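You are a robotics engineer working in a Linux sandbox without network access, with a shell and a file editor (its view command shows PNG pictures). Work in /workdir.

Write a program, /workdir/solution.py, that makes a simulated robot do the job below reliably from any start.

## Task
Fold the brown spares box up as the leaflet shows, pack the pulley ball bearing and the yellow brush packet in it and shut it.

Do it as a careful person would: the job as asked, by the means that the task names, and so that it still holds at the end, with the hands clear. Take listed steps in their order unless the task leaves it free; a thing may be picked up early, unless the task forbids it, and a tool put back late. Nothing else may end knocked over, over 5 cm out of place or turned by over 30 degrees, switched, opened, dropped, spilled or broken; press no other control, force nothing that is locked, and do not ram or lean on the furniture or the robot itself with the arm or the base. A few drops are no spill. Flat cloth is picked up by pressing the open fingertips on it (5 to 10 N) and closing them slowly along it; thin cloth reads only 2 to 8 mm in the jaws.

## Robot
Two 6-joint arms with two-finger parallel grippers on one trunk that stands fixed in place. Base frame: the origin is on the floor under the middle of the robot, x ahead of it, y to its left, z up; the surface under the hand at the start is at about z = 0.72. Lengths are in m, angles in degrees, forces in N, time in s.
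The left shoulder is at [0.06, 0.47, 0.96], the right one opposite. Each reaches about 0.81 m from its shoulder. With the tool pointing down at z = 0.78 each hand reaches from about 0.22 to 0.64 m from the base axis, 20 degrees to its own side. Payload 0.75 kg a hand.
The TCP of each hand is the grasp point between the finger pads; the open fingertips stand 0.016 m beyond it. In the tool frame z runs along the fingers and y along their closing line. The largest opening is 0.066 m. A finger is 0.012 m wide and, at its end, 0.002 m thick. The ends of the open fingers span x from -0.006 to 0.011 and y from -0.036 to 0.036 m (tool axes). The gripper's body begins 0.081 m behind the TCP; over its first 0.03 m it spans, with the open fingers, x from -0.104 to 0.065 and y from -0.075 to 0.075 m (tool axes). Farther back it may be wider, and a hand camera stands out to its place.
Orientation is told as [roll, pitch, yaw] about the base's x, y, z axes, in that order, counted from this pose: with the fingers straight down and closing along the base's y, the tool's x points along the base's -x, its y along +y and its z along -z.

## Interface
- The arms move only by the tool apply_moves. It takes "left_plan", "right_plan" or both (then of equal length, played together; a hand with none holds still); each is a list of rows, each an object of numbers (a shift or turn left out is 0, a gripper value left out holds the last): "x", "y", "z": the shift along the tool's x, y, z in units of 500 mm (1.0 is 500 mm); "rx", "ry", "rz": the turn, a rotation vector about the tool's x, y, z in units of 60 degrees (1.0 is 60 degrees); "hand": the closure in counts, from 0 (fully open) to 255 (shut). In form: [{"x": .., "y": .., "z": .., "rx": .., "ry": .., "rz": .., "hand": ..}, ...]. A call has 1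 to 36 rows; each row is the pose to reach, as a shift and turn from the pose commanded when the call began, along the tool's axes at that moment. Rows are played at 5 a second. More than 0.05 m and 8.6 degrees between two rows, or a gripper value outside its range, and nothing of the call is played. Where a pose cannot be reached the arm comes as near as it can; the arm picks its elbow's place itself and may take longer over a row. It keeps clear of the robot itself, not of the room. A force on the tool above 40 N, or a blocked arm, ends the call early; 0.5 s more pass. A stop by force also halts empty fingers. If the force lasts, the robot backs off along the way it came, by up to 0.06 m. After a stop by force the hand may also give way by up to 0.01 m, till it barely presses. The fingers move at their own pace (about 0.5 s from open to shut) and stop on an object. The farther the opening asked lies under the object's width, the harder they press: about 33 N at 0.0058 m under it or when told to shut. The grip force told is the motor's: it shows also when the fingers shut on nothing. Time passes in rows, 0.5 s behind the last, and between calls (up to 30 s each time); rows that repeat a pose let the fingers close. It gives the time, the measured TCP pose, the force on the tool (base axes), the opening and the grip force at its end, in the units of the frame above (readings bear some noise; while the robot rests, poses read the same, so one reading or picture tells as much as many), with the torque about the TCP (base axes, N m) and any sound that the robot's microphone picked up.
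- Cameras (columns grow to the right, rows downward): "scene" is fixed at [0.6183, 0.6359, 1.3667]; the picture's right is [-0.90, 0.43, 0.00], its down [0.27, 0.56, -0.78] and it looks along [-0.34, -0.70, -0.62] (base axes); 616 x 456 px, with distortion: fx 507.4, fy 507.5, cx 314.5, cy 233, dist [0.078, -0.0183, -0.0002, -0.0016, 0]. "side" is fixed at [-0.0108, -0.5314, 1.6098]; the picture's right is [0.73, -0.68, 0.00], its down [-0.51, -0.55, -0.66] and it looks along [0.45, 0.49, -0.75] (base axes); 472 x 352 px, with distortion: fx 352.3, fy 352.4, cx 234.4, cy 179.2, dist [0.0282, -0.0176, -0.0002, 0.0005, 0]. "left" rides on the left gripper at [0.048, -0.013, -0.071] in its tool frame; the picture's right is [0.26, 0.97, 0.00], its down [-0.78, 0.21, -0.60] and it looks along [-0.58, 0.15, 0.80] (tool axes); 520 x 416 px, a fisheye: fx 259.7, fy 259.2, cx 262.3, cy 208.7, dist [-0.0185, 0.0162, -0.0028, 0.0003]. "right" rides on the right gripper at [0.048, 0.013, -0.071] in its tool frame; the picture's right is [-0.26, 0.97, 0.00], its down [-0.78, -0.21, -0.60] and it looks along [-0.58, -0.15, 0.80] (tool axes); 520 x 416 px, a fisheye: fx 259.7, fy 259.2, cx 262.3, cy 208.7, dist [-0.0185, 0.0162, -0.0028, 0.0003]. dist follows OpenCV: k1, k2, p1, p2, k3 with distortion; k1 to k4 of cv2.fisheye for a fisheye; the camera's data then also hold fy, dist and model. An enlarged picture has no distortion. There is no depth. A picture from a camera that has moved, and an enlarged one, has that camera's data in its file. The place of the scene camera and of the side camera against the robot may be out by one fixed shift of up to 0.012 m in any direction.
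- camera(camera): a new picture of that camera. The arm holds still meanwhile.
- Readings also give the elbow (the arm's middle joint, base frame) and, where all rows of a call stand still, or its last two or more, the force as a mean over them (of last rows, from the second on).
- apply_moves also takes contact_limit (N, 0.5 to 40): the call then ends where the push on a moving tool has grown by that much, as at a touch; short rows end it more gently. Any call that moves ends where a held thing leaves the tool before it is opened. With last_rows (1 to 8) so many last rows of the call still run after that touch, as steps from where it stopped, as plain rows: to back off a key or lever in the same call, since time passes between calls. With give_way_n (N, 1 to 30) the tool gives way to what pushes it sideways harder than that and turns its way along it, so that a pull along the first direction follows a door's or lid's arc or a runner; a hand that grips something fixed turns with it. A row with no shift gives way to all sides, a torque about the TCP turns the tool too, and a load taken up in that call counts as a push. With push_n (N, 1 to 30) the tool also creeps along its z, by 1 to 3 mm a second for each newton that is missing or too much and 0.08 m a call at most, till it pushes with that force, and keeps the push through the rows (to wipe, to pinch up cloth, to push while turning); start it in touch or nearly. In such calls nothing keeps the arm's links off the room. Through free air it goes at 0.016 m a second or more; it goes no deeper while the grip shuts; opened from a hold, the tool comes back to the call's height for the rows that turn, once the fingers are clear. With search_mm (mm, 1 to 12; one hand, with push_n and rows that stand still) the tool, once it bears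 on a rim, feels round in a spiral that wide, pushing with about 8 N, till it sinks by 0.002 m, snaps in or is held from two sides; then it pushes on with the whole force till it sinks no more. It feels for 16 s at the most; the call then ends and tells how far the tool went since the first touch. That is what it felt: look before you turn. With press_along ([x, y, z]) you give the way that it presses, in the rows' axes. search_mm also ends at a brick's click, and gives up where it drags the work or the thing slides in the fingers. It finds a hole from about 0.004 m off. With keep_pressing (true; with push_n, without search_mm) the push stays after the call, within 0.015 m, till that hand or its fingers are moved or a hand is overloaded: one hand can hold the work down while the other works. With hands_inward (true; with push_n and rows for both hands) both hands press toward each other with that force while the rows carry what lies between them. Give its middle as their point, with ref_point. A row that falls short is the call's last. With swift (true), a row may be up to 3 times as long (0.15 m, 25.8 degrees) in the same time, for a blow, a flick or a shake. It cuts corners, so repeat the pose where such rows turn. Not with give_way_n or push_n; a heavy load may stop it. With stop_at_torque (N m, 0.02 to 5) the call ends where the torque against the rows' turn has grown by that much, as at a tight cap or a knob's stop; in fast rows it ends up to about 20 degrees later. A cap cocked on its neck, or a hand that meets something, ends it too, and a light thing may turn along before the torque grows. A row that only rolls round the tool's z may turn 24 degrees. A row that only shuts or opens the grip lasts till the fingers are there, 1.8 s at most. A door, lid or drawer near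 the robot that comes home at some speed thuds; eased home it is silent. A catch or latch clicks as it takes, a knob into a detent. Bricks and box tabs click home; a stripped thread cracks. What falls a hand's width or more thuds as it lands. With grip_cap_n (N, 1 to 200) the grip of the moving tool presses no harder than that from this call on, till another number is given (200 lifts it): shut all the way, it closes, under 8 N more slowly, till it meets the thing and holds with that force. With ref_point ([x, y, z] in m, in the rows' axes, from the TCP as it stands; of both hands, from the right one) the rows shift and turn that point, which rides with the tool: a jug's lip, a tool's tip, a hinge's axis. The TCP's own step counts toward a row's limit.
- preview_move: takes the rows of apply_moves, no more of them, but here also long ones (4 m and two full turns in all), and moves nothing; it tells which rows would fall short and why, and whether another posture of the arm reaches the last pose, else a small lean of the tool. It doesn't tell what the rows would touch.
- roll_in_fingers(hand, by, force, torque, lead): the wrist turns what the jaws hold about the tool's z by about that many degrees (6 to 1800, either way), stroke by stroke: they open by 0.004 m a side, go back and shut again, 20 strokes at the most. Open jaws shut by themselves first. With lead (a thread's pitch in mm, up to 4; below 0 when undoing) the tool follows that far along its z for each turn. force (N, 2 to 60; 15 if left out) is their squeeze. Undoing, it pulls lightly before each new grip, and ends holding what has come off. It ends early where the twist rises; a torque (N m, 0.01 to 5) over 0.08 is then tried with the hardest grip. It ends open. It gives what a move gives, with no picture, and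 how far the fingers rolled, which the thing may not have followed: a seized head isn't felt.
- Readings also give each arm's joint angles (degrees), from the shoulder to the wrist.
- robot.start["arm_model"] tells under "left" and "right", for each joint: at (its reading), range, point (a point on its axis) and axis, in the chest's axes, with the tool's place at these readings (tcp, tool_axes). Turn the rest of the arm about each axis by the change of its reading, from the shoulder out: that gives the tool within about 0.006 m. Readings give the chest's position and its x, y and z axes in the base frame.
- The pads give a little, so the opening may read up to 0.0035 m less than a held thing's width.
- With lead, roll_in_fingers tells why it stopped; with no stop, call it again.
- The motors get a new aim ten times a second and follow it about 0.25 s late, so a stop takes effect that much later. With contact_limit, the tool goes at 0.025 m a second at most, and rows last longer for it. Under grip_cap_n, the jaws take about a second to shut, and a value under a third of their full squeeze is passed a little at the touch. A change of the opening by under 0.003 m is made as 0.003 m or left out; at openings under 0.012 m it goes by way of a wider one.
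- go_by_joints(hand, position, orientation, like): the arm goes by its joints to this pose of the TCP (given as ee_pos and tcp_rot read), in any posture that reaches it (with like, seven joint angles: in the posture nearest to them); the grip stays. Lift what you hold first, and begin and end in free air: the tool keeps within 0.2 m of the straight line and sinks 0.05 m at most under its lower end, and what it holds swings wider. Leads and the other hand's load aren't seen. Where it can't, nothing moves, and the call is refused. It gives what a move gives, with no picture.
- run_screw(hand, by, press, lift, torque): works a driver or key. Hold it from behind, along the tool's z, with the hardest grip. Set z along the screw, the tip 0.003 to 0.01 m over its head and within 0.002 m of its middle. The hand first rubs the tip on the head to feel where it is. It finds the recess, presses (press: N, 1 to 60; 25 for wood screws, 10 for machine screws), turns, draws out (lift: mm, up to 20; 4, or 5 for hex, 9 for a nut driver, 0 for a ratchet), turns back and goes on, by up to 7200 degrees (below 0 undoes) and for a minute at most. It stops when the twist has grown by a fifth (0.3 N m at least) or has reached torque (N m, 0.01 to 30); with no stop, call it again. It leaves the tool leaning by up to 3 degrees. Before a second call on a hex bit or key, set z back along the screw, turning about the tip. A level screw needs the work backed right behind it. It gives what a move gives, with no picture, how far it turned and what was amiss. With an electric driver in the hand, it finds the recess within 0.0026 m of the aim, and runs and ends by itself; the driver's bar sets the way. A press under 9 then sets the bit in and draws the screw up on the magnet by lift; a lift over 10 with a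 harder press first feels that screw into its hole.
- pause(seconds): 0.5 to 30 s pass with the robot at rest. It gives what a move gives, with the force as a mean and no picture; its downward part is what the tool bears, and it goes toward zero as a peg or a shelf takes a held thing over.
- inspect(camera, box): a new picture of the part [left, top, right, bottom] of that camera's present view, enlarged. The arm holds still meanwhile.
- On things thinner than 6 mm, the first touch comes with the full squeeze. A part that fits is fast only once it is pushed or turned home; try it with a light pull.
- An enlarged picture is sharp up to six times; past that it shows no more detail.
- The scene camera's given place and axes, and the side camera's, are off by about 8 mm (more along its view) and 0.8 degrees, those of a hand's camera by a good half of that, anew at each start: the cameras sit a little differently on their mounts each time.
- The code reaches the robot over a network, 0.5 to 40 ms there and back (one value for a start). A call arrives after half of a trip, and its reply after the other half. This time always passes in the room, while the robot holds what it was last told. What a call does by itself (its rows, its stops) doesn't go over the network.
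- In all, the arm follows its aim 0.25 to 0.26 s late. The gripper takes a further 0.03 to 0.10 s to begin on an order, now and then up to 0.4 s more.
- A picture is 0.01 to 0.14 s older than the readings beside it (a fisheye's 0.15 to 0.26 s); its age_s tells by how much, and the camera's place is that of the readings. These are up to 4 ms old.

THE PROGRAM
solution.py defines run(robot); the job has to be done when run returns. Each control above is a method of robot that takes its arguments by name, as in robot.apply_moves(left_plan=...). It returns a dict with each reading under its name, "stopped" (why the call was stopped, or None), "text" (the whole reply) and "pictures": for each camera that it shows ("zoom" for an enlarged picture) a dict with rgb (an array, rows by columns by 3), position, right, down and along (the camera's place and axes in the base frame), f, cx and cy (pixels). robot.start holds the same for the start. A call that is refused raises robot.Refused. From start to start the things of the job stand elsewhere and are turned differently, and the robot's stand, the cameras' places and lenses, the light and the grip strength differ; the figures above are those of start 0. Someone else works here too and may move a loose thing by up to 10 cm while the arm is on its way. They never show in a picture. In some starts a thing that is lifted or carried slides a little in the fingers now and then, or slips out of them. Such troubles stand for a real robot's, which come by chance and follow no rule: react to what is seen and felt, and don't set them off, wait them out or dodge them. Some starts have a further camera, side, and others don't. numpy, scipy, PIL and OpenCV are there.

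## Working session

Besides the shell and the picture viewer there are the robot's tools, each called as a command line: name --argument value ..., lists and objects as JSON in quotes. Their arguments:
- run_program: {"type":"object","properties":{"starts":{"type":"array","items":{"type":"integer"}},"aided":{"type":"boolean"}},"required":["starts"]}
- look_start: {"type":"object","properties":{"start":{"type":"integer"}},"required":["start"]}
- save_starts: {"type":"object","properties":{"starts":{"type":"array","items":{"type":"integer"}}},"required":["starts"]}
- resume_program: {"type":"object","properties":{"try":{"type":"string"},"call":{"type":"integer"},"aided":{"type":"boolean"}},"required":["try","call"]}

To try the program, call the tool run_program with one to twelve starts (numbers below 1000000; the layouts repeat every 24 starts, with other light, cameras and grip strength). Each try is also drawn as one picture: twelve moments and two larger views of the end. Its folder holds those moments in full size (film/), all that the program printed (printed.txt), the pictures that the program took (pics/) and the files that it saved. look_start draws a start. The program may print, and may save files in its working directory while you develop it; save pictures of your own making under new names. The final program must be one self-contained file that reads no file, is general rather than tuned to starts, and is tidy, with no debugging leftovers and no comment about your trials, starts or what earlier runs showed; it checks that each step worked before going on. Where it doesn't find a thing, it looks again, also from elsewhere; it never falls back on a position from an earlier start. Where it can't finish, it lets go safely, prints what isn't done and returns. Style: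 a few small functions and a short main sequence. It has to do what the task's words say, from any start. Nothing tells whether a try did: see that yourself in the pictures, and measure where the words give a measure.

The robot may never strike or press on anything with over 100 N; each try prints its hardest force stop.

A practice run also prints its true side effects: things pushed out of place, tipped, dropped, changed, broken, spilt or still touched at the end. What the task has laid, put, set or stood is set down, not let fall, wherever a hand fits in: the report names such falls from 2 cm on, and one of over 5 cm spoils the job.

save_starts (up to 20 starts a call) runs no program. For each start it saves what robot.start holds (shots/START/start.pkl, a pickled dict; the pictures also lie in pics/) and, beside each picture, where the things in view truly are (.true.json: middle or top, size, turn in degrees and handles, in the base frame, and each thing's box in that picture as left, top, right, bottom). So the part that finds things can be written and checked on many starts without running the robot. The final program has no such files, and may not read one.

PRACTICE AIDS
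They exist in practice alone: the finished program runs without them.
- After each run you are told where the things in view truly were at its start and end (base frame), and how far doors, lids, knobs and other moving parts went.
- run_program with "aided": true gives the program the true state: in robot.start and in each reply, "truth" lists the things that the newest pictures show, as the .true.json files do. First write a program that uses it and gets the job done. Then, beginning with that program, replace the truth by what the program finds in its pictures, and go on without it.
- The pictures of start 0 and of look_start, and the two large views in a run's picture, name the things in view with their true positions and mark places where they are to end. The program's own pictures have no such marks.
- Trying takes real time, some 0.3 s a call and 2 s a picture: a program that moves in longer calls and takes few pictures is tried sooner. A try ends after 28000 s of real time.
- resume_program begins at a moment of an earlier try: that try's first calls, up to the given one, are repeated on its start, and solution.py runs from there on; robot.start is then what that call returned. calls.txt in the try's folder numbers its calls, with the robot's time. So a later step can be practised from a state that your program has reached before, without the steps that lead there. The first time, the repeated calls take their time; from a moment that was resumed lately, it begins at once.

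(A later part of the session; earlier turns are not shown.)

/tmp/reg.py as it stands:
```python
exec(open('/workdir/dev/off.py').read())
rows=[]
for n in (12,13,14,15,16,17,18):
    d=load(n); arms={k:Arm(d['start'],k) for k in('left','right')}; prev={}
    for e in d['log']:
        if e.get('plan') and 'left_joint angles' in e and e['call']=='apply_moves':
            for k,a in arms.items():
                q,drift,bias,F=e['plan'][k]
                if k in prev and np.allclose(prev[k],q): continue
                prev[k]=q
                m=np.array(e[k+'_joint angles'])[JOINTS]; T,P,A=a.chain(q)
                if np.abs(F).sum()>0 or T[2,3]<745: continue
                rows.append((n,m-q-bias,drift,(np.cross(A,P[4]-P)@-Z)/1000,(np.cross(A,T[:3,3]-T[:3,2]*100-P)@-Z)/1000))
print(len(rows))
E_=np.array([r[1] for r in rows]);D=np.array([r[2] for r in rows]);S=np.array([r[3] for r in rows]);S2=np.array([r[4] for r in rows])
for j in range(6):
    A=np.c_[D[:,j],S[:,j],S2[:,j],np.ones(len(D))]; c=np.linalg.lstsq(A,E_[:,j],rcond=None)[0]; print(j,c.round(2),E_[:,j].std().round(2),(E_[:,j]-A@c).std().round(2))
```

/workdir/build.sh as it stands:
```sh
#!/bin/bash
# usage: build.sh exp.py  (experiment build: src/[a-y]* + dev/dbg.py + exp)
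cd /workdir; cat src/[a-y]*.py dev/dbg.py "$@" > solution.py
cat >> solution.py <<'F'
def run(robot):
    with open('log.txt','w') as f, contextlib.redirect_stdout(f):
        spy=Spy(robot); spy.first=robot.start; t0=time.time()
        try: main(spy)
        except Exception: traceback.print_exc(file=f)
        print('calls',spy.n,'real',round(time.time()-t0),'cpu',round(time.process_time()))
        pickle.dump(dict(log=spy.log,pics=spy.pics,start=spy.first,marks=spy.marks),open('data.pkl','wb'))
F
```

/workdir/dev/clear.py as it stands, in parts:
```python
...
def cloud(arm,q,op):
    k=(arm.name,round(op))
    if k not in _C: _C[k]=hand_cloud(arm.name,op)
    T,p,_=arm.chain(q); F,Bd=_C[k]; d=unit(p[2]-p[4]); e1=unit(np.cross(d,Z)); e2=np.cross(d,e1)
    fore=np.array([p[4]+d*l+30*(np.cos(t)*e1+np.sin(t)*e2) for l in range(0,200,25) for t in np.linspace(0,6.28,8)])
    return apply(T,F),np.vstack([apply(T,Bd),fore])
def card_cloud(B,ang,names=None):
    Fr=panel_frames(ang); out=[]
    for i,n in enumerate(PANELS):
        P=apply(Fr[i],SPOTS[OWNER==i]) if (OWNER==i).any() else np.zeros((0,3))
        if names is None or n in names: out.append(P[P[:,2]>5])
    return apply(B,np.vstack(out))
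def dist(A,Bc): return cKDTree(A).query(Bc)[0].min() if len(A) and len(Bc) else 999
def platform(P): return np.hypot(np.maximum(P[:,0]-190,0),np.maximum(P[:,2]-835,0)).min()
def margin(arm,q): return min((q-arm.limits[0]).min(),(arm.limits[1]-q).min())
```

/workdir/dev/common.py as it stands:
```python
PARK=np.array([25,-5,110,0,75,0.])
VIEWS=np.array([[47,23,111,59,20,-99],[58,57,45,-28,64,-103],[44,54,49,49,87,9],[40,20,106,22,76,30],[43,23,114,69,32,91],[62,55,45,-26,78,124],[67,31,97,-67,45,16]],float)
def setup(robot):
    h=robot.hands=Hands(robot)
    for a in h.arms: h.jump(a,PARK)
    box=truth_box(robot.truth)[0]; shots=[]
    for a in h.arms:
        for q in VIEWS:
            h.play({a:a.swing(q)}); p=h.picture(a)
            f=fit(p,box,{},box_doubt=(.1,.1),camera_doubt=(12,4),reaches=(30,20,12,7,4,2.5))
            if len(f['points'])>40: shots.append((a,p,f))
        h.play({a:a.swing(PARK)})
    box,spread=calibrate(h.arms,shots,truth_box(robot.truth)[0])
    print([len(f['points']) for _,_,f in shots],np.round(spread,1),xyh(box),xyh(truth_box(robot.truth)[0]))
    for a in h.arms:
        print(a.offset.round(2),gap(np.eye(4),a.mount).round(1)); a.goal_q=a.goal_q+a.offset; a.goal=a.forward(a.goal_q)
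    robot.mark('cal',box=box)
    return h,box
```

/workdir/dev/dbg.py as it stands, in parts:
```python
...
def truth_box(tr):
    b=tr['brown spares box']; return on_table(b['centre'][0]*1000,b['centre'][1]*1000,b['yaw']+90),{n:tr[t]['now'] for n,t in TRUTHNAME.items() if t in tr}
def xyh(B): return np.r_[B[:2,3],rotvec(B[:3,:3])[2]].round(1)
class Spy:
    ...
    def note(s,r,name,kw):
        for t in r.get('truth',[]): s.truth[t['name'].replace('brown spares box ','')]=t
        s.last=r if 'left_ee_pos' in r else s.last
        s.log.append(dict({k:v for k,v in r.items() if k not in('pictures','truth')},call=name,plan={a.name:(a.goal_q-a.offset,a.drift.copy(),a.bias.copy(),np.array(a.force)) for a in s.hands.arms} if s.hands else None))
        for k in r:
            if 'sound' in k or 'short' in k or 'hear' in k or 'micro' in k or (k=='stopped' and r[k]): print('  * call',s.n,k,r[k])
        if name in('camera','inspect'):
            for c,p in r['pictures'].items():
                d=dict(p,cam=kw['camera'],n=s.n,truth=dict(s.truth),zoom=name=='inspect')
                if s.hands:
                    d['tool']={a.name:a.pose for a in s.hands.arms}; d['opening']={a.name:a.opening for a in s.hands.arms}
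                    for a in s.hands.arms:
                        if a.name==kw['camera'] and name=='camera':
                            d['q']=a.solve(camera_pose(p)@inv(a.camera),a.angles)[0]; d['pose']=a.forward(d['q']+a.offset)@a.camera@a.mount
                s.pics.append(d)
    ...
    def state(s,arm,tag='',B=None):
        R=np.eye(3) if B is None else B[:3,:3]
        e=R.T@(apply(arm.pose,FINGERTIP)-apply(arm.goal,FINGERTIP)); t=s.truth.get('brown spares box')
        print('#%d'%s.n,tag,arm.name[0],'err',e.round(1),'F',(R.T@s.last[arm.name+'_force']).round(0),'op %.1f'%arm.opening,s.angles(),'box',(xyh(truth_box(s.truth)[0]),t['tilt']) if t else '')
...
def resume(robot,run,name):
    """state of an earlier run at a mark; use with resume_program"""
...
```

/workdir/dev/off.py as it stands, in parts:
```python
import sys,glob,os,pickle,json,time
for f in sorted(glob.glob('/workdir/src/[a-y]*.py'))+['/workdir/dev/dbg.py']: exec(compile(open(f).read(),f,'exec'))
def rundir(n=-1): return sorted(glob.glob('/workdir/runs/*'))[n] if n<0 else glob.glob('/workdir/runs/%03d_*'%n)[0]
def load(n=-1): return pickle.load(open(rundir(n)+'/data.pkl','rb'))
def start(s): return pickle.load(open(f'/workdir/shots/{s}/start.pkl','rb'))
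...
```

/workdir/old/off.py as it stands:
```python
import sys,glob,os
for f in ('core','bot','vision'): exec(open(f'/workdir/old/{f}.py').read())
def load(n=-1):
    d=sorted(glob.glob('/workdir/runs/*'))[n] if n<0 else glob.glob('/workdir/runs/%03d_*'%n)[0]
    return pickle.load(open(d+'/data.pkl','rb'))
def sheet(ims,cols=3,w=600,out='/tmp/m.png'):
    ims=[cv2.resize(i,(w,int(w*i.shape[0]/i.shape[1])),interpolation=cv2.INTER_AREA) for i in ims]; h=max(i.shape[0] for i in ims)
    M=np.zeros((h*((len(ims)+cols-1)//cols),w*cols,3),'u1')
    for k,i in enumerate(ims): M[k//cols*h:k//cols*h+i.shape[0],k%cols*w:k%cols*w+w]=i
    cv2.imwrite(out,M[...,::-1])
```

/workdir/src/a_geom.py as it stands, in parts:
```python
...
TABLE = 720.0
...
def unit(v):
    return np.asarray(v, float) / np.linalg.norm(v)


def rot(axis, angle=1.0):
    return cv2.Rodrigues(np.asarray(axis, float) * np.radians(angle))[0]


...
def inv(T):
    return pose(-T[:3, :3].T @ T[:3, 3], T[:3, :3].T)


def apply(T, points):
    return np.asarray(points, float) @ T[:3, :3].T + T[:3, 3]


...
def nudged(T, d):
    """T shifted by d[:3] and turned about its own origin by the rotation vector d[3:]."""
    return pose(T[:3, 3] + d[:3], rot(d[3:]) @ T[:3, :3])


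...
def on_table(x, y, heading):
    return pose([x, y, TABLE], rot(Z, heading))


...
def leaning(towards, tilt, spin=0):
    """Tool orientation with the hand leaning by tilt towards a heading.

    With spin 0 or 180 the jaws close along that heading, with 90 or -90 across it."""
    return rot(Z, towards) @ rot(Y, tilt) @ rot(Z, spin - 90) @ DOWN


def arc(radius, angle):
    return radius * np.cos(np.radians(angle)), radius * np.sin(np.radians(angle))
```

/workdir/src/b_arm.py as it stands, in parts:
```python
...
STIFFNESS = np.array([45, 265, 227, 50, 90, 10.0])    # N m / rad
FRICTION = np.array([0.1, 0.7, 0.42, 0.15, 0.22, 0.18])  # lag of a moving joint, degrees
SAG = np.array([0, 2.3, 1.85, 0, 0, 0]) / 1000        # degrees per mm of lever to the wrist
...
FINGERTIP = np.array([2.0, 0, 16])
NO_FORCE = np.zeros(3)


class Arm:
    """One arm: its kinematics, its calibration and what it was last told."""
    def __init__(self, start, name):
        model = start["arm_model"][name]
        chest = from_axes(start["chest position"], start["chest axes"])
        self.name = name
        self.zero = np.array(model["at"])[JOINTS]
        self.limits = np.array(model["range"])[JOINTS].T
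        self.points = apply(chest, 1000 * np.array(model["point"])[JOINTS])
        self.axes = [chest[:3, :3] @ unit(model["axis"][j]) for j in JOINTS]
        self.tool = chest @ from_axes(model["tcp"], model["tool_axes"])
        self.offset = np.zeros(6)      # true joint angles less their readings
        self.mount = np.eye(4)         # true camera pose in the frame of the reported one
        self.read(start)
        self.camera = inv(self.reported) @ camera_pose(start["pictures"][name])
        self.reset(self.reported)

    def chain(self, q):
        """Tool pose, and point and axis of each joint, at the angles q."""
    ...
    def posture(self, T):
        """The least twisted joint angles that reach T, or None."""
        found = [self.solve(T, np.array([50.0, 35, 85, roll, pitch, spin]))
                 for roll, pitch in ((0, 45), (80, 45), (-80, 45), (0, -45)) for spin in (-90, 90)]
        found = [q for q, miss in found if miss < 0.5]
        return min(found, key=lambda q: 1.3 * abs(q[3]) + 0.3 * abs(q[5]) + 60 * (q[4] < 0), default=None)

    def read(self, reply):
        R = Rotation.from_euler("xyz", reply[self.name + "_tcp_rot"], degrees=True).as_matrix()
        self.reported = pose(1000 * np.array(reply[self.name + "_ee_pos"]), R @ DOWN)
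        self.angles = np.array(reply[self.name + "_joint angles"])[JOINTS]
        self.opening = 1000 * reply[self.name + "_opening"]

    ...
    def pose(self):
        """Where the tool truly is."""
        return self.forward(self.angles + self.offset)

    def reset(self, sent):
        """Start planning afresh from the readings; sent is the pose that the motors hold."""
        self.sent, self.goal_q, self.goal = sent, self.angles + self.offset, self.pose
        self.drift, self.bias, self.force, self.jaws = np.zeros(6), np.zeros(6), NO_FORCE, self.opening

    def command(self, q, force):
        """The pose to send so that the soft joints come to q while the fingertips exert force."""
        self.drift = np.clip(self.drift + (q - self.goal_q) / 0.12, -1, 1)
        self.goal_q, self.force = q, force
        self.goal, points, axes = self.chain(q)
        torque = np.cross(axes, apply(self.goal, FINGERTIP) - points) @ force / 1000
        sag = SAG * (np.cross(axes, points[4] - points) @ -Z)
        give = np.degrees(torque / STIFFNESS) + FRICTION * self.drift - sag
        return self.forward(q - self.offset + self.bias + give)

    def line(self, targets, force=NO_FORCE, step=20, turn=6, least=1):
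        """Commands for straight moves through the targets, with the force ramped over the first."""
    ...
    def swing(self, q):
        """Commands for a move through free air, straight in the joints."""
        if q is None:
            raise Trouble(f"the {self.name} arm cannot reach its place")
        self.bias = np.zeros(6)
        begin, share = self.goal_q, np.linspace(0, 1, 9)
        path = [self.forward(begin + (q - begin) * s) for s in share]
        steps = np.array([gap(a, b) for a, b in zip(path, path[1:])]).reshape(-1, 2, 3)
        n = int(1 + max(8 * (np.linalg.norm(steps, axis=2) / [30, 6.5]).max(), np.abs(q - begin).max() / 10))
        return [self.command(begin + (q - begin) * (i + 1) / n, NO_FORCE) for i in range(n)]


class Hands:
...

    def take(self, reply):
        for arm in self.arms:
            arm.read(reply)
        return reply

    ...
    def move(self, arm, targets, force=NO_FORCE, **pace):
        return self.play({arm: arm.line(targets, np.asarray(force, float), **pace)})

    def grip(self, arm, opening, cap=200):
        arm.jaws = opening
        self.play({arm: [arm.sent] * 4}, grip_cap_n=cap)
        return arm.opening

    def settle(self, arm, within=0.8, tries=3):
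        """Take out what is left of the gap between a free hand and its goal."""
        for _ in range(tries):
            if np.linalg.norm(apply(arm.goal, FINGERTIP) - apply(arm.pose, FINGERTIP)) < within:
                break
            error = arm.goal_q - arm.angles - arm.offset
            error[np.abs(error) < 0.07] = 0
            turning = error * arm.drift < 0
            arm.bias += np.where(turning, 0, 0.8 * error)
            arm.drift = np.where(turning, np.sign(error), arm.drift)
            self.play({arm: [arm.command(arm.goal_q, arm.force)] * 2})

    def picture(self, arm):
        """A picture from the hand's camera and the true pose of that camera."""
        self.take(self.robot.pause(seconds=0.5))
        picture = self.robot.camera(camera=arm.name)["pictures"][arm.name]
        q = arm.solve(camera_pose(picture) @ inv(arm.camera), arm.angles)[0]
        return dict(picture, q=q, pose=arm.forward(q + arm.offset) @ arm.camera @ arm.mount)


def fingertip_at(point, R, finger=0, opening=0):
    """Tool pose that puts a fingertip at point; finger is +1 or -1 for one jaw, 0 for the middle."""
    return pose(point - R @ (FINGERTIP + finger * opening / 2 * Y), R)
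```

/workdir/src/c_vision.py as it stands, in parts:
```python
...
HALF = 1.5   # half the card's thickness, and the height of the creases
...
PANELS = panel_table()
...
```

```bash
cd /workdir && cat >> /tmp/reg.py <<'E'
for r in rows[-45:]: print(r[0],r[1].round(2),r[2].round(1))
E
python /tmp/reg.py | tail -45
```

```text
16 [-0.13 -0.29 -0.08  0.04 -0.09  0.15] [-1. -1. -1. -1.  1.  1.]
17 [ 0.03  0.03 -0.32 -0.47  0.04  0.15] [ 1.  1. -1.  1. -1.  1.]
17 [-0.09  0.21 -0.45 -0.45  0.23  0.09] [-1.  1. -1.  1. -1. -1.]
17 [-0.06 -0.08 -0.13 -0.26  0.13  0.32] [ 1.  1. -1.  1. -1. -1.]
17 [-0.06 -0.26  0.01  0.11  0.04  0.09] [ 1.  1. -1.  1. -1. -1.]
17 [-0.08  0.17 -0.39  0.04 -0.   -0.33] [-1.  1. -1.  1. -1. -1.]
17 [-0.49 -0.04 -0.03 -0.71 -0.29  0.58] [ 1.  1. -1. -1. -1.  1.]
17 [ 0.14  0.34 -0.17 -0.18 -0.01  0.01] [-1. -1.  1.  1.  1. -1.]
17 [-0.06  0.34 -0.17 -0.28  0.29  0.21] [-1. -1.  1.  1.  1. -1.]
17 [ 0.34  0.14  0.23  0.12 -0.21  0.11] [-1. -1.  1.  1.  1. -1.]
17 [ 0.24  0.24  0.13 -0.08 -0.21 -0.09] [-1. -1.  1.  1.  1. -1.]
17 [ 0.04  0.24  0.03 -0.28  0.19  0.11] [-1. -1.  1.  1.  1. -1.]
17 [ 0.14  0.24  0.23 -0.08 -0.01  0.21] [-1. -1.  1.  1.  1. -1.]
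17 [-0.06  0.34  0.03 -0.18  0.29  0.01] [-1. -1.  1.  1.  1. -1.]
17 [ 0.34  0.24  0.23  0.22 -0.21  0.11] [-1. -1.  1.  1.  1. -1.]
17 [ 0.57  0.01 -0.24 -0.13  0.11  0.18] [-1. -1.  1.  1.  1. -1.]
17 [-0.23  0.21  0.16 -0.43  0.41  0.39] [-1. -1.  1. -1.  1.  1.]
17 [-0.96 -0.2   0.03 -0.6   0.2   0.54] [ 1.   1.  -1.  -1.  -0.6  1. ]
17 [ 0.24  0.44 -0.27 -0.18  0.19  0.11] [-1. -1.  1.  1.  1. -1.]
17 [-0.01  0.3   0.06 -0.29 -0.19  0.16] [-1. -1.  1. -1.  1.  1.]
17 [ 0.03 -0.02  0.98  0.59 -0.62 -0.8 ] [ 1. -1.  1. -1.  1.  1.]
18 [ 0.1 -0.6  0.1 -0.1  0.3  0.1] [-1. -1.  1.  1.  1. -1.]
18 [-0.   -0.12 -0.09  0.22 -0.1  -0.13] [ 1.  1. -1.  1. -1.  1.]
18 [-0.03  0.37 -0.1   0.1  -0.19  0.05] [-1. -1. -1.  1.  1. -1.]
18 [ 0.07  0.11 -0.38  0.04  0.31  0.05] [-1.  -1.   1.   0.7  1.  -1. ]
18 [-0.01 -0.1   0.16  0.19 -0.02 -0.36] [ 1.  1. -1.  1. -1.  1.]
18 [ 0.11  0.06  0.13 -0.39 -0.23  0.53] [ 1.  1.  1.  1. -1.  1.]
18 [ 0.04  0.32  0.24  0.28 -0.56 -0.34] [-1. -1.  1. -1.  1.  1.]
18 [ 0.3   0.21  0.32 -0.13 -0.31  0.27] [ 1. -1.  1. -1.  1.  1.]
18 [ 0.19 -0.1   0.45  0.31 -0.16 -0.39] [ 1.  1. -1. -1.  1.  1.]
18 [-0.06  0.31  0.01 -0.3  -0.03  0.24] [ 1. -1.  1.  1. -1.  1.]
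18 [-0.04  0.11  0.01 -0.51  0.11  0.43] [-1. -1.  1. -1.  1.  1.]
18 [-0.15  0.34  0.16 -0.07 -0.3   0.21] [-1. -1.  1. -1.  1.  1.]
18 [ 0.13 -0.29  0.52  0.37 -0.07 -0.33] [ 1.  1. -1. -1.  1.  1.]
18 [ 0.11  0.39 -0.02 -0.7   0.26  0.76] [ 1. -1.  1. -1. -1.  1.]
18 [ 0.08  0.01  0.02 -0.79 -0.28  1.  ] [ 1. -1.  1. -1. -1.  1.]
18 [-0.02  0.41  0.22  0.73 -0.21 -0.66] [-1. -1.  1. -1.  1.  1.]
18 [ 0.04 -0.09  0.15 -0.15  0.02  0.27] [-1.  1. -1. -1.  1.  1.]
18 [ 0.04  0.26 -0.23 -0.37  0.08  0.45] [ 1.  -0.6 -1.  -1.  -1.   1. ]
18 [ 0.04  0.35 -0.06  0.04 -0.07  0.03] [-1. -1.  1. -1.  1.  1.]
18 [ 0.19  0.24  0.25 -0.48 -0.14  0.65] [ 0.6 -1.   1.  -1.   1.   1. ]
18 [-0.09 -0.07  0.11  0.16  0.24 -0.28] [ 1.  1. -1. -1.  1.  1.]
18 [-0.16  0.24  0.1   0.04  0.19 -0.37] [ 1.  -1.  -0.2 -1.  -0.   1. ]
18 [ 0.35  0.32 -0.14 -0.67  0.09  0.82] [ 1. -1.  1. -1.  1.  1.]
18 [ 0.07  0.28 -0.03 -1.18  0.13  0.98] [ 1. -1.  1. -1.  1.  1.]
```

```bash
cd /workdir && python -c "
import pickle
A=pickle.load(open('dev/all.pkl','rb'))
for s in range(24):
    for k,v in A[s].items():
        if 'leaf' in k: print(s,{a:b for a,b in v.items() if a not in('name','box')})
print({k for s in A for k in A[s]})
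"; python dev/layouts.py >/dev/null; python - <<'E'
exec(open('/workdir/dev/off.py').read())
a=Arm(start(0),'left'); print(a.limits, a.zero); a=Arm(start(0),'right'); print(a.limits)
E
```

```text
7 {'centre': [0.59, -0.403, 0.853], 'size': [0.42, 0.193, 0.265], 'yaw': -73.0, 'tilt': 0, 'foot_top_z': [0.72, 0.985]}
8 {'centre': [0.641, -0.42, 0.853], 'size': [0.42, 0.193, 0.265], 'yaw': -94.0, 'tilt': 0, 'foot_top_z': [0.72, 0.985]}
15 {'centre': [0.714, -0.367, 0.853], 'size': [0.42, 0.193, 0.265], 'yaw': -91.0, 'tilt': 0, 'foot_top_z': [0.72, 0.985]}
20 {'centre': [0.658, -0.425, 0.853], 'size': [0.42, 0.193, 0.265], 'yaw': -90.0, 'tilt': 0, 'foot_top_z': [0.72, 0.985]}
{'front wall', 'left front ear', 'left back ear', 'inner wall', 'pulley ball bearing', 'right front ear', 'brown spares box', 'right lid wing', 'right back ear', 'lid', 'leaflet', 'wall top', 'back wall', 'lid flap', 'left lid wing', 'inside', 'left side', 'yellow brush packet', 'right side'}
[[-175. -104.    2. -175. -105. -175.]
 [ 175.   70.  178.  175.  126.  175.]] [43.03 17.44 83.78 -0.05 79.78 42.73]
[[-175. -104.    2. -175. -105. -175.]
 [ 175.   70.  178.  175.  126.  175.]]
```

View /tmp/m.png

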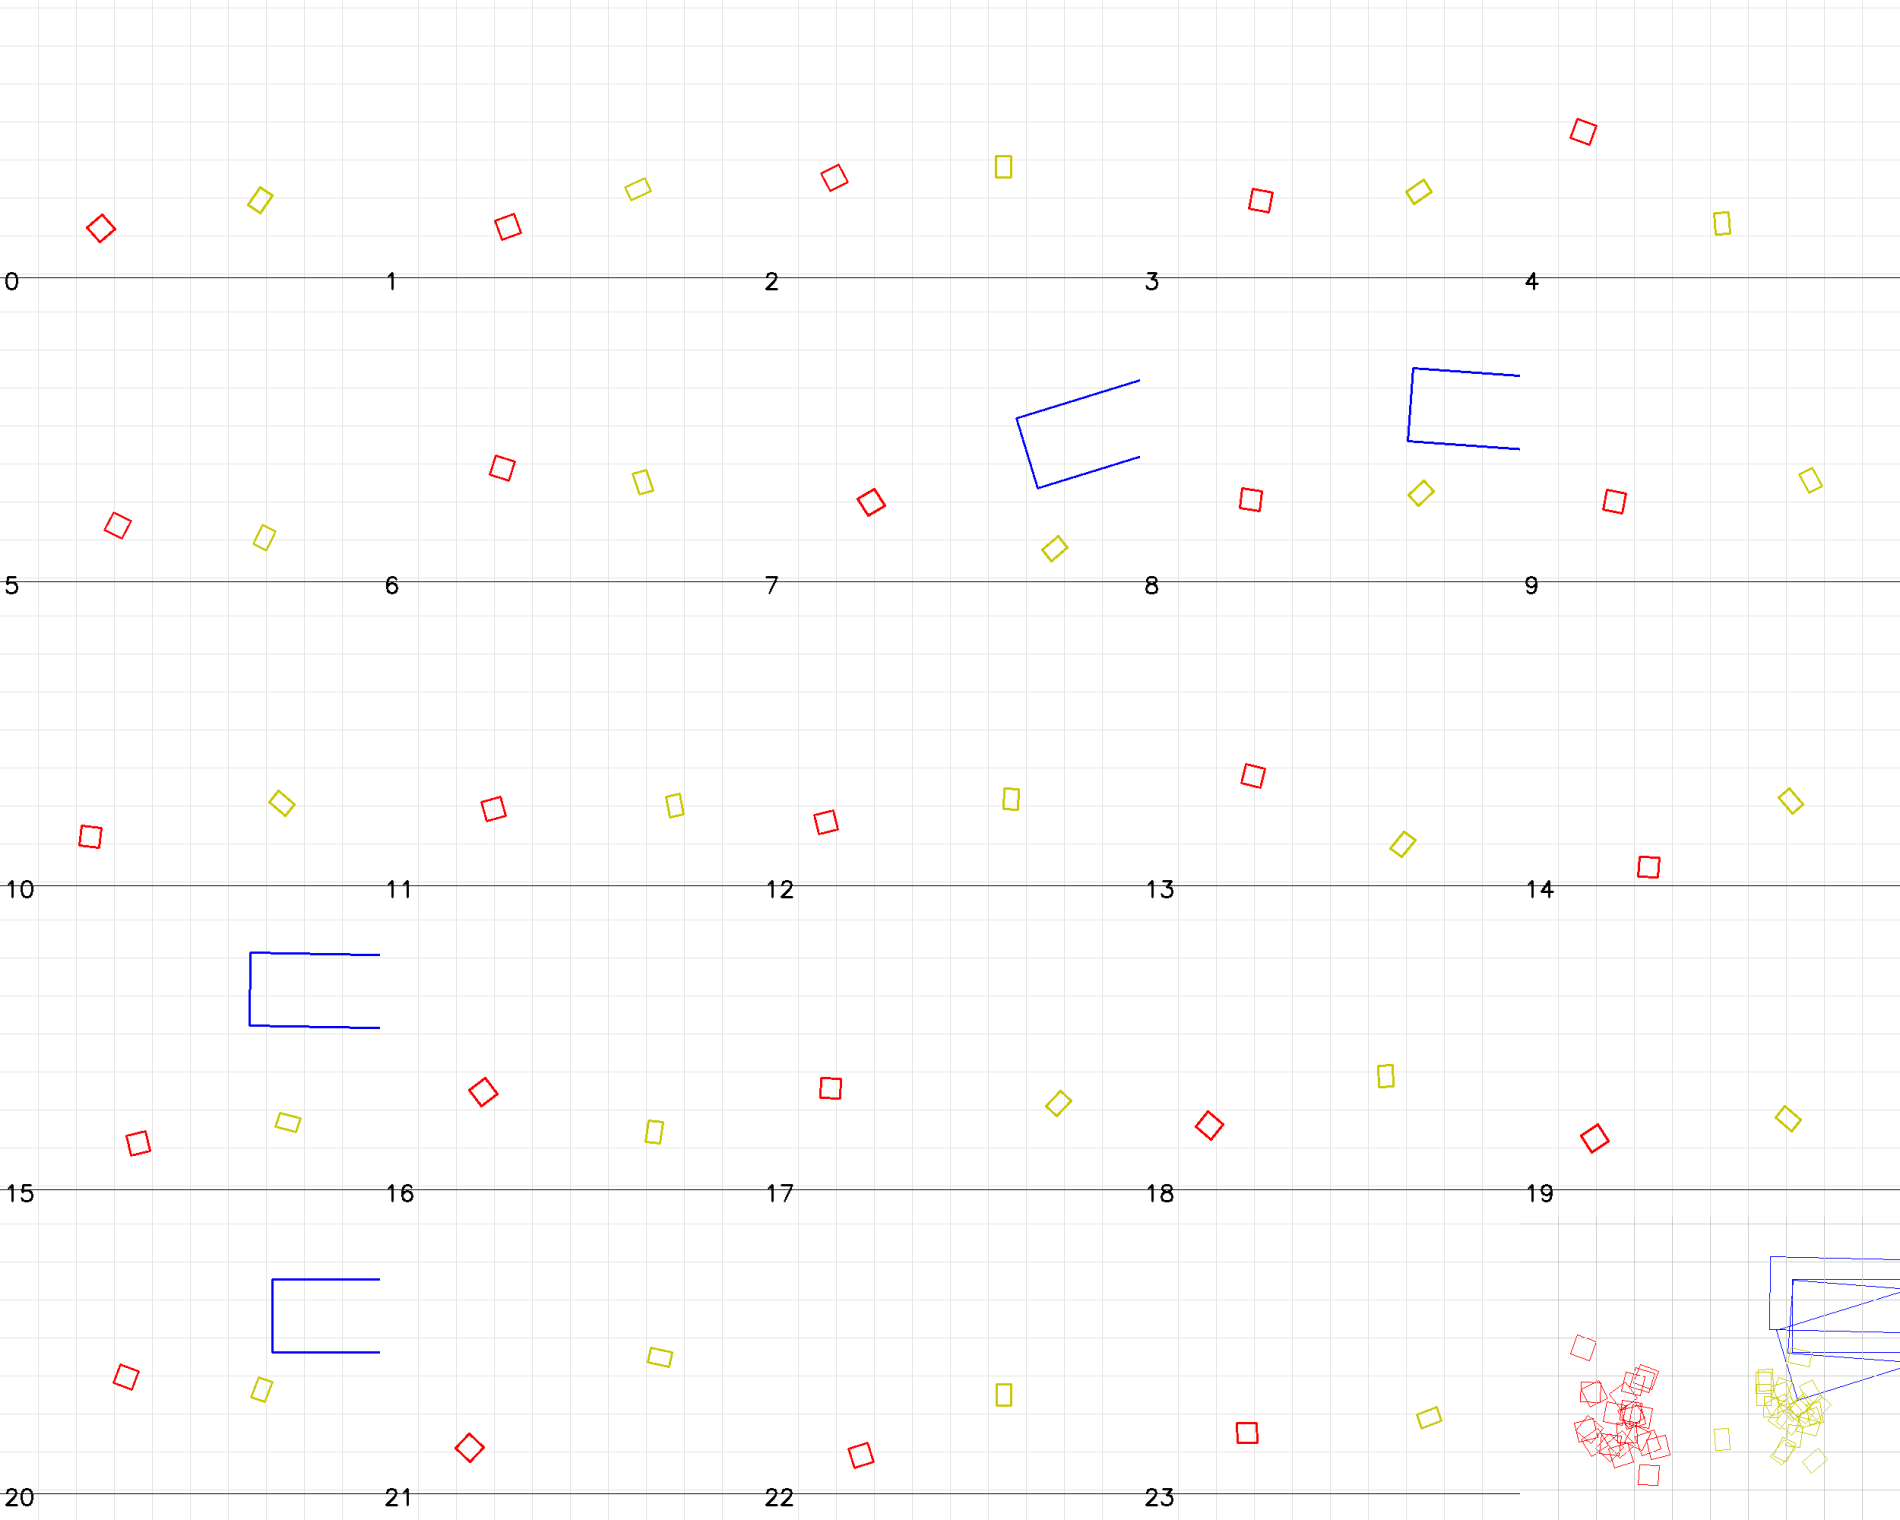

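```bash
cd /workdir && python - <<'E'
import re
s=open('src/b_arm.py').read()
s=s.replace("FRICTION = np.array([0.1, 0.7, 0.42, 0.15, 0.22, 0.18])","FRICTION = np.array([0.15, 0.82, 0.44, 0.15, 0.22, 0.18])")
i=s.index("    def settle("); j=s.index("    def picture(")
s=s[:i]+s[j:]
s=s.replace("        self.drift, self.bias, self.force, self.jaws = np.zeros(6), np.zeros(6), NO_FORCE, self.opening","        self.drift, self.force, self.jaws = np.zeros(6), NO_FORCE, self.opening")
s=s.replace("q - self.offset + self.bias + give","q - self.offset + give").replace("        self.bias = np.zeros(6)\n","")
open('src/b_arm.py','w').write(s)
s=open('dev/dbg.py').read()
s=s.replace("a.drift.copy(),a.bias.copy(),","a.drift.copy(),0,")
open('dev/dbg.py','w').write(s)
E
cat > src/d_skills.py <<'E'
# ---------------------------------------------------------------- handling the card

LEAN = 40       # of a hand that works under a panel or keeps out of the other's way
SPREAD = 50     # opening of the working hand; its upper finger stays clear of the panel
FRICTION_ON_TABLE = 0.65


def up(T, height):
    return nudged(T, np.r_[0, 0, height, 0, 0, 0])


def heading(T):
    return np.degrees(np.arctan2(T[1, 0], T[0, 0]))


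def arrive(hands, goals, jaws):
    """Swing the hands to poses in free air; a hand with no goal goes to its resting place."""
    for arm in goals:
        arm.jaws = jaws[arm]
    hands.play({arm: arm.swing(arm.posture(goals[arm]) if arm in goals else PARK) for arm in hands.arms})


def pressing_pose(arm, point, towards=90, tilt=LEAN):
    """Shut fingertips on flat card at a point, the hand leaning towards a heading on its own side."""
    R = leaning(arm.side * towards, tilt, 90)
    return fingertip_at(np.r_[point[:2], TABLE + 2.5 + 7 * np.sin(np.radians(tilt))], R)


def press(hands, poses, force=15):
    hands.play({arm: arm.line(up(T, 8)) + arm.line(T, step=3) + arm.line(T, -force * Z, least=3)
                for arm, T in poses.items()})


def let_go(hands, arms, height=60):
    hands.play({arm: arm.line([T := arm.goal], least=2) + arm.line(up(T, 6), step=3) + arm.line(up(T, height))
                for arm in arms})


class Stroke:
    """One fingertip moving in the upright plane across a crease: x outwards from the crease, z up."""

    def __init__(self, hands, arm, frame, spin, tilt=LEAN, opening=SPREAD):
        self.hands, self.arm, self.frame, self.opening = hands, arm, frame, opening
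        self.R, self.finger = leaning(0, tilt, spin), 1 if spin == 0 else -1

    def at(self, x, z):
        return self.frame @ fingertip_at(np.array([x, 0, z]), self.R, self.finger, self.opening)

    def go(self, *steps, **pace):
        """Each step is (x, z) or (x, z, force along x, force along z)."""
        commands = []
        for x, z, *force in steps:
            fx, fz = force or (0, 0)
            commands += self.arm.line(self.at(x, z), self.frame[:3, :3] @ [fx, 0, fz], **pace)
        self.hands.play({self.arm: commands})

    def angle(self):
        x, _, z = apply(inv(self.frame) @ self.arm.pose, FINGERTIP + self.finger * self.opening / 2 * Y)
        return np.degrees(np.arctan2(z - HALF, x))

    def rub_up(self, width, push=9, end=50):
        """Raise a flat panel by friction on its cut edge, far enough to leave a gap under it."""
        self.go((width + 6, 10))
        self.go((width + 6, 0), step=3)
        self.go((width, 0, -push, 0), least=6)
        for angle in range(10, 91, 10):
            x, z = arc(width, angle)
            self.go((x, z + HALF, *np.add(arc(-push, angle), arc(4, angle + 90))), least=4)
            if self.angle() > end - 5:
                break
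        self.go(arc(width + 8, angle), (width + 14, 25), least=3)

    def push_over(self, width, end, dwell):
        """Go under a raised panel, bend it to the angle end and keep it there while the crease sets."""
        def under(angle):
            x, z = np.subtract(arc(width, angle), arc(8, max(90 - LEAN, angle))) + arc(HALF, angle - 90)
            return x, max(2, z + HALF)

        self.go((width + 14, 4))
        self.go(under(10), step=4)
        angles = np.linspace(15, end, int(end * width / 250))
        self.go(*[(*under(a), *arc(4, a + 90)) for a in angles])
        self.hands.wait(dwell)
        self.go(*[under(a) for a in angles[::-2] if a > 45], (width + 10, 25), (width + 20, 70))


def fold_panel(job, name, worker, crease, width, hold, end, spin, dwell=8):
    """Fold a panel that lies on the table; crease is (u, v, outward heading) in the box frame."""
    hands, holder = job.hands, job.hands.other(worker)
    stroke = Stroke(hands, worker, job.box @ pose([*crease[:2], 0], rot(Z, crease[2])), spin)
    held = pressing_pose(holder, apply(job.box, [*hold, 0]))
    arrive(hands, {holder: up(held, 60), worker: stroke.at(width + 20, 70)}, {holder: 0, worker: SPREAD})
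    press(hands, {holder: held})
    if job.angles.get(name, 0) < 15:
        stroke.rub_up(width)
        job.note("rubbed", worker)
    stroke.push_over(width, end, dwell)
    let_go(hands, [holder])


def fold_ear(job, worker, front, end, dwell=8):
    """Swing an ear of a raised side inwards with an upright finger."""
    hands, holder, side, way = job.hands, job.hands.other(worker), worker.side, -1 if front else 1
    radius = 38 if front else 35
    R = leaning(90 * side, 10, 90 if front else -90)

    def at(angle, z=20):
        along, inward = arc(radius, angle - 17)
        return job.box @ fingertip_at(np.array([way * (58.2 + along), side * (82.5 - inward), z]), R)

    held = pressing_pose(holder, apply(job.box, [-30 * way, -25 * side, 0]))
    arrive(hands, {holder: up(held, 60), worker: at(-35, 70)}, {holder: 0, worker: 0})
    press(hands, {holder: held}, 12)
    angles = np.linspace(-35, end, 24)
    hands.play({worker: sum((worker.line(at(a), 1.5 * unit(at(a + 1)[:3, 3] - at(a)[:3, 3]) * (a > 0))
                             for a in angles), [])})
    job.note("ear", worker)
    hands.wait(dwell)
    hands.move(worker, [at(a) for a in angles[::-2] if a > 50] + [at(50, 70)])
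    let_go(hands, [holder])


def shift_box(job, arm, goal, spin=0):
    """Slide the box to a goal by one raised side."""
    hands = job.hands
    grasp = fingertip_at(np.array([0, arm.side * 82.5, 20]), leaning(90 * arm.side, 0, spin))
    arrive(hands, {arm: job.box @ up(grasp, 55)}, {arm: 36})
    hands.move(arm, job.box @ grasp, step=10)
    job.note("pinch %.1f" % hands.grip(arm, 0, cap=15), arm)
    hands.move(arm, goal @ grasp, step=10, turn=4)
    hands.grip(arm, 36)
    hands.move(arm, goal @ up(grasp, 55), step=10)
    job.box = goal


def roll_wall(job, worker, spin):
    """Roll the inner wall over the ears and squeeze it home."""
    hands, holder = job.hands, job.hands.other(worker)
    stroke = Stroke(hands, worker, job.box @ pose([-61.5, 0, 0], rot(Z, 180)), spin, tilt=0, opening=50)
    held = pressing_pose(holder, apply(job.box, [45, 0, 0]))
    arrive(hands, {holder: up(held, 60), worker: stroke.at(75, 110)}, {holder: 0, worker: 50})
    press(hands, {holder: held})
    stroke.go((75, 50), step=10)
    job.note("behind", worker)
    for step in ((40, 58, -3, 0), (15, 64, -4, 0), (-5, 66, -5, 0), (-20, 62, -4, -2), (-33, 52, -3, -4), (-37, 42, -1, -5),
                 (-36, 32, 0, -5), (-32, 22, 0, -4)):
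        stroke.go(step, step=5)
        job.note(str(step), worker)
    for opening, z in ((40, 18), (30, 15), (20, 14), (10, 14)):
        worker.jaws = stroke.opening = opening
        stroke.go((3 - opening if opening < 40 else -28, z), least=4)
        job.note("op %d" % opening, worker)
    hands.grip(worker, 0)
    job.note("squeezed", worker)
    hands.grip(worker, 30)
    hands.move(worker, up(worker.goal, 60), step=10)
    let_go(hands, [holder])
E
python - <<'E'
s=open('/workdir/src/b_arm.py').read()
s=s.replace("        self.name = name\n","        self.name, self.side = name, 1 if name == \"left\" else -1\n")
s=s.replace("NO_FORCE = np.zeros(3)\n","NO_FORCE = np.zeros(3)\nPARK = np.array([25, -5, 110, 0, 75, 0.0])\n")
s=s.replace("    def take(self, reply):","""    def other(self, arm):
        return self.left if arm is self.right else self.right

    def wait(self, seconds):
        if seconds:
            self.take(self.robot.pause(seconds=seconds))

    def take(self, reply):""")
s=s.replace("        self.take(self.robot.pause(seconds=0.5))\n","        self.wait(0.5)\n")
open('/workdir/src/b_arm.py','w').write(s)
s=open('/workdir/dev/common.py').read()
s=s.replace("PARK=np.array([25,-5,110,0,75,0.])\n","")
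s+='''
class TrueJob:
    def __init__(s,robot,run,mark):
        s.robot=robot; s.hands,m=resume(robot,run,mark); s.box=m['box']; s.fix=m.get('fix',s.box@inv(truth_box(m['truth'])[0])); s.look()
        for a in s.hands.arms: a.side=1 if a.name=='left' else -1
    def look(s): B,s.angles=truth_box(s.robot.truth); s.box=s.fix@B
    def note(s,tag,arm): s.robot.state(arm,tag,s.box)
    def mark(s,name): s.robot.mark(name,box=s.box,fix=s.fix)
    def zoom(s,size=330): s.robot.zoom('scene',apply(s.box,[30,0,20]),size); s.look(); print('zoom',s.robot.angles(),xyh(s.box))
'''
open('/workdir/dev/common.py','w').write(s)
E
cat > dev/dry.py <<'E'
exec(open('/workdir/dev/off.py').read()); exec(open('/workdir/dev/clear.py').read())
_cmd=Arm.command
def _c(self,q,force):
    T=_cmd(self,q,force); return (q.copy(),T)
Arm.command=_c
def leaflet(P):
    x=P[:,0]-0.45*(P[:,2]-720)
    return min(np.hypot(np.maximum(440-x,0),np.maximum(P[:,1]+200,0)).min(),np.hypot(np.maximum(570-x,0),np.maximum(P[:,1]+30,0)).min())
class DryHands(Hands):
    def __init__(s,job):
        st=start(3); s.job=job; s.left,s.right=s.arms=Arm(st,'left'),Arm(st,'right'); s.clear(); s.every=3
        for a in s.arms: a.angles=PARK.copy(); a.reset(None); a.sent=(PARK,None)
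    def clear(s): s.m=dict(hands=999,platform=999,leaflet=999,limit=999,q4=999,reach=0,table=999,card=999); s.rows=0
    def wait(s,t): s.rows+=5*t
    def picture(s,arm): pass
    def play(s,commands,**kw):
        n=max(map(len,commands.values())); s.rows+=n+3; m=s.m
        for i in sorted(set(range(0,n,s.every))|{n-1}):
            for a,c in commands.items(): a.sent=c[min(i,len(c)-1)]; a.angles=a.sent[0]; a.opening=a.jaws
            C=[cloud(a,a.angles,a.jaws) for a in s.arms]; A=[np.vstack(c) for c in C]
            m['hands']=min(m['hands'],dist(A[0][::2],A[1][::2])); card=card_cloud(s.job.box,s.job.angles) if s.job.angles else []
            for a,P,c in zip(s.arms,A,C):
                if a not in commands: continue
                m['platform']=min(m['platform'],platform(P)); m['leaflet']=min(m['leaflet'],leaflet(P)); m['limit']=min(m['limit'],margin(a,a.angles))
                m['table']=min(m['table'],c[1][:,2].min()-720); m['card']=min(m['card'],dist(card,c[1]))
                p=a.chain(a.angles)[1]; m['reach']=max(m['reach'],np.linalg.norm(p[4]-p[1]))
                if a.goal[2,3]<760: m['q4']=min(m['q4'],abs(a.angles[4]))
class DryJob:
    def __init__(s,x,y,psi,angles={}): s.box=on_table(x,y,psi); s.angles=dict(angles); s.hands=DryHands(s)
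    def note(s,*a): pass
    def look(s,*a,**k): pass
    def run(s,f,*a,tag='',**k):
        s.hands.clear()
        try: f(s,*a,**k); e=''
        except Trouble as t: e=str(t)
        print('%-14s'%(tag or f.__name__),' '.join('%s=%.0f'%kv for kv in s.hands.m.items()),'t=%.0f'%(s.hands.rows/5),[a.angles.round().astype(int).tolist() for a in s.hands.arms],e)
E
cat > /tmp/d1.py <<'E'
exec(open('/workdir/dev/dry.py').read())
j=DryJob(370,0,0); L,R=j.hands.arms
j.run(fold_panel,'left side',L,(0,81.5,90),39.1,(0,0),145,0); j.angles['left side']=85
j.run(fold_panel,'right side',R,(0,-81.5,-90),39.1,(0,0),145,180); j.angles['right side']=85
for a in(L,R):
    for f in(1,0): j.run(fold_ear,a,f,150)
for n in PANELS:
    if 'ear' in n: j.angles[n]=88
j.run(shift_box,L,on_table(370,0,90))
j.run(fold_panel,'front',R,(-61.5,0,180),82.5,(10,0),100,180)
j.run(roll_wall,R,180)
E
python /tmp/d1.py
```

```text
fold_panel     hands=29 platform=105 leaflet=45 limit=23 q4=27 reach=458 table=18 card=999 t=42 [[34, 26, 114, 69, 35, -23], [47, 39, 94, 62, 30, 86]] 
fold_panel     hands=29 platform=105 leaflet=0 limit=23 q4=27 reach=458 table=18 card=26 t=40 [[47, 39, 95, 62, 30, 86], [34, 26, 114, 68, 35, -23]] 
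fold_ear       hands=65 platform=9 leaflet=2 limit=23 q4=31 reach=467 table=18 card=33 t=24 [[59, 29, 100, 8, 42, 144], [42, 39, 93, 60, 33, 84]] 
fold_ear       hands=33 platform=51 leaflet=71 limit=16 q4=26 reach=545 table=18 card=33 t=27 [[43, 49, 63, 8, 62, -50], [47, 34, 105, 71, 27, 76]] 
fold_ear       hands=65 platform=9 leaflet=122 limit=22 q4=31 reach=543 table=18 card=33 t=27 [[42, 39, 93, 60, 33, 84], [59, 29, 100, 8, 42, 144]] 
fold_ear       hands=33 platform=51 leaflet=36 limit=16 q4=26 reach=546 table=18 card=33 t=27 [[47, 34, 105, 71, 27, 76], [43, 49, 63, 8, 62, -50]] 
shift_box      hands=85 platform=23 leaflet=30 limit=21 q4=54 reach=537 table=80 card=73 t=16 [[64, 43, 72, 0, 65, 154], [25, -5, 110, 0, 75, 0]] 
fold_panel     hands=36 platform=61 leaflet=0 limit=24 q4=28 reach=516 table=18 card=40 t=43 [[46, 38, 97, 63, 30, 83], [31, 25, 117, 69, 36, -27]] 
roll_wall      hands=2 platform=105 leaflet=19 limit=13 q4=29 reach=565 table=18 card=62 t=31 [[43, 35, 103, 68, 31, 75], [53, 44, 71, 0, 65, 53]] 
```

```bash
cd /workdir && cat > dev/e8.py <<'E'
def park(job,arm,name,spot,yaw):
    h=job.hands; t=job.robot.truth[name]; p=apply(job.fix,np.array(t['centre'])*1000)
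    if yaw is None: yaw=(t['yaw']+90)%180-90
    at=lambda p,z: fingertip_at(np.array([p[0],p[1],TABLE+z]),leaning(yaw+90,0,0))
    arrive(h,{arm:at(p,60)},{arm:66}); h.move(arm,at(p,4),step=10); print('grip',h.grip(arm,0,cap=20))
    h.move(arm,[at(p,12),at(spot,12),at(spot,4)],step=15); job.note('parked',arm); h.grip(arm,66); h.move(arm,at(spot,60))
def main(robot):
    job=TrueJob(robot,13,'cal'); h=job.hands; L,R=h.arms
    park(job,R,'yellow brush packet',(320,-380),None); job.zoom(600)
    park(job,L,'pulley ball bearing',(320,380),0); job.zoom(600)
    job.mark('parked')
    fold_panel(job,'left side',L,(0,81.5,90),39.1,(0,0),142,0); job.look(); job.note('left',L)
    fold_panel(job,'right side',R,(0,-81.5,-90),39.1,(0,0),142,180); job.look(); job.note('right',R)
    shift_box(job,L,on_table(370,0,0)); job.zoom()
    job.mark('sides')
    for a in(L,R):
        for f in(1,0): fold_ear(job,a,f,150); job.look(); job.note('done',a); h.picture(a)
    arrive(h,{},{}); job.zoom(); job.mark('ears')
E
./build.sh dev/common.py dev/e8.py
```

```text
(no output)
```

resume_program --try "013_start3" --call 46 --aided true

```text
start 3: the program ran to its end; ended at 174 s after 44 calls; force stops 1, the hardest at 40 N; side effects: spares box is still touched; picture: runs/019_start3/film.png
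truly, at the start (base frame, m): brown spares box middle [0.324, -0.033, 0.721], turned -92.0 degrees; pulley ball bearing middle [0.393, 0.183, 0.731], turned 169.0 degrees; brown spares box inside top [0.325, -0.033, 0.723], turned -92.0 degrees; yellow brush packet middle [0.416, -0.233, 0.731], turned -55.0 degrees; brown spares box right back ear middle [0.401, -0.136, 0.721], turned to 0.0 degrees (shut 90.0, open 0.0); brown spares box right side middle [0.32, -0.134, 0.721], turned to 0.0 degrees (shut 90.0, open 0.0); brown spares box right lid wing middle [0.48, -0.129, 0.721], turned to 0.0 degrees (shut 90.0, open 0.0); brown spares box left side middle [0.327, 0.068, 0.721], turned to 0.0 degrees (shut 90.0, open 0.0); brown spares box right front ear middle [0.238, -0.131, 0.721], turned to -0.0 degrees (shut 90.0, open 0.0); brown spares box left back ear middle [0.407, 0.065, 0.721], turned to 0.0 degrees (shut 90.0, open 0.0); brown spares box back wall middle [0.405, -0.035, 0.721], turned to -0.0 degrees (shut 90.0, open 0.0); brown spares box left front ear middle [0.244, 0.071, 0.721], turned to -0.0 degrees (shut 90.0, open 0.0); brown spares box lid middle [0.481, -0.038, 0.721], turned to -0.0 degrees (shut 90.0, open 0.0); brown spares box left lid wing middle [0.486, 0.053, 0.721], turned to 0.0 degrees (shut 90.0, open 0.0); brown spares box front wall middle [0.242, -0.03, 0.721], turned to -0.0 degrees (shut 90.0, open 0.0); brown spares box wall top middle [0.219, -0.03, 0.721], turned to -0.0 degrees (shut 90.0, open 0.0)
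truly, at the end (base frame, m): brown spares box middle [0.325, -0.033, 0.721], turned -92.0 degrees; pulley ball bearing middle [0.325, 0.38, 0.731], turned 169.0 degrees; brown spares box inside top [0.327, -0.033, 0.723], turned -92.0 degrees; yellow brush packet middle [0.323, -0.381, 0.731], turned -54.0 degrees; brown spares box right side middle [0.322, -0.133, 0.729], turned to 22.8 degrees (shut 90.0, open 0.0); brown spares box left side middle [0.328, 0.05, 0.741], turned to 84.8 degrees (shut 90.0, open 0.0); brown spares box right back ear middle [0.402, -0.135, 0.729], turned to 0.1 degrees (shut 90.0, open 0.0); brown spares box front wall middle [0.244, -0.031, 0.722], turned to 0.0 degrees (shut 90.0, open 0.0); brown spares box back wall middle [0.406, -0.036, 0.722], turned to 0.1 degrees (shut 90.0, open 0.0); brown spares box right front ear middle [0.24, -0.13, 0.729], turned to -0.0 degrees (shut 90.0, open 0.0); brown spares box wall top middle [0.221, -0.03, 0.722], turned to -0.0 degrees (shut 90.0, open 0.0); brown spares box left front ear middle [0.246, 0.056, 0.741], turned to -8.3 degrees (shut 90.0, open 0.0); brown spares box left back ear middle [0.408, 0.05, 0.74], turned to -8.3 degrees (shut 90.0, open 0.0); brown spares box inner wall middle [0.199, -0.029, 0.722], turned to -0.0 degrees (shut 90.0, open 0.0); brown spares box right lid wing middle [0.482, -0.13, 0.722], turned to -0.0 degrees (shut 90.0, open 0.0); brown spares box lid middle [0.482, -0.039, 0.722], turned to -0.0 degrees (shut 90.0, open 0.0)
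truly, parts that move: brown spares box right back ear turns from 90 (shut) to 0 (open) degrees: 0 at the start, 0 to 0.1 on the way, 0.1 at the end; brown spares box right side turns from 90 (shut) to 0 (open) degrees: 0 at the start, 0 to 50.2 on the way, 22.8 at the end; brown spares box right lid wing turns from 90 (shut) to 0 (open) degrees: 0 at the start, 0 to 0 on the way, -0 at the end; brown spares box left side turns from 90 (shut) to 0 (open) degrees: 0 at the start, 0 to 143.8 on the way, 84.8 at the end; brown spares box right front ear turns from 90 (shut) to 0 (open) degrees: -0 at the start, -0 to -0 on the way, -0 at the end; brown spares box left back ear turns from 90 (shut) to 0 (open) degrees: 0 at the start, -22.2 to 0.1 on the way, -8.3 at the end; brown spares box back wall turns from 90 (shut) to 0 (open) degrees: -0 at the start, -0 to 0.1 on the way, 0.1 at the end; brown spares box left front ear turns from 90 (shut) to 0 (open) degrees: -0 at the start, -22.2 to -0 on the way, -8.3 at the end
```

```bash
cd /workdir && cat $(ls -d runs/* | tail -1)/log.txt
```

```text
grip 37.0
#50 parked r err [ 0.2 -0.5 -1.1] F [1. 1. 5.] op 37.0  box (array([324., -33.,  -2.]), 0)
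zoom  [320.6 -33.1  -1.8]
grip 50.9
#57 parked l err [-0.1  0.3  0.2] F [ 1. -0.  3.] op 50.9  box (array([324., -33.,  -2.]), 0)
zoom  [320.6 -33.1  -1.8]
MARK parked call 60
#71 rubbed l err [ 0.5 -0.3  0.1] F [ 3. -3.  1.] op 50.0 LS=23 box (array([324., -33.,  -2.]), 0)
#77 left l err [-0.6  1.  -1.4] F [ 6. -6. -8.] op 50.0 LS=85 LFE=-8 LBE=-8 box (array([324., -33.,  -2.]), 0)
#88 rubbed r err [-1.2 -1.4 -2.5] F [1. 1. 3.] op 50.3 LS=85 LFE=-8 LBE=-8 RS=23 box (array([325., -33.,  -2.]), 0)
  * call 90 stopped stopped in row 5 (right hand): the force on the tool passed its limit at 40 N (the readings are from after the stop); the commanded pose is now the measured one
Traceback (most recent call last):
  File "solution.py", line 729, in run
    try: main(spy)
         ~~~~^^^^^
  File "solution.py", line 720, in main
    fold_panel(job,'right side',R,(0,-81.5,-90),39.1,(0,0),142,180); job.look(); job.note('right',R)
    ~~~~~~~~~~^^^^^^^^^^^^^^^^^^^^^^^^^^^^^^^^^^^^^^^^^^^^^^^^^^^^^
  File "solution.py", line 562, in fold_panel
    stroke.push_over(width, end, dwell)
    ~~~~~~~~~~~~~~~~^^^^^^^^^^^^^^^^^^^
  File "solution.py", line 545, in push_over
    self.go(under(10), step=4)
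    ~~~~~~~^^^^^^^^^^^^^^^^^^^
  File "solution.py", line 520, in go
    self.hands.play({self.arm: commands})
    ~~~~~~~~~~~~~~~^^^^^^^^^^^^^^^^^^^^^^
  File "solution.py", line 243, in play
    raise Trouble(reply["stopped"])
<run_path>.Trouble: stopped in row 5 (right hand): the force on the tool passed its limit at 40 N (the readings are from after the stop); the commanded pose is now the measured one
calls 90 real 112 cpu 1
```

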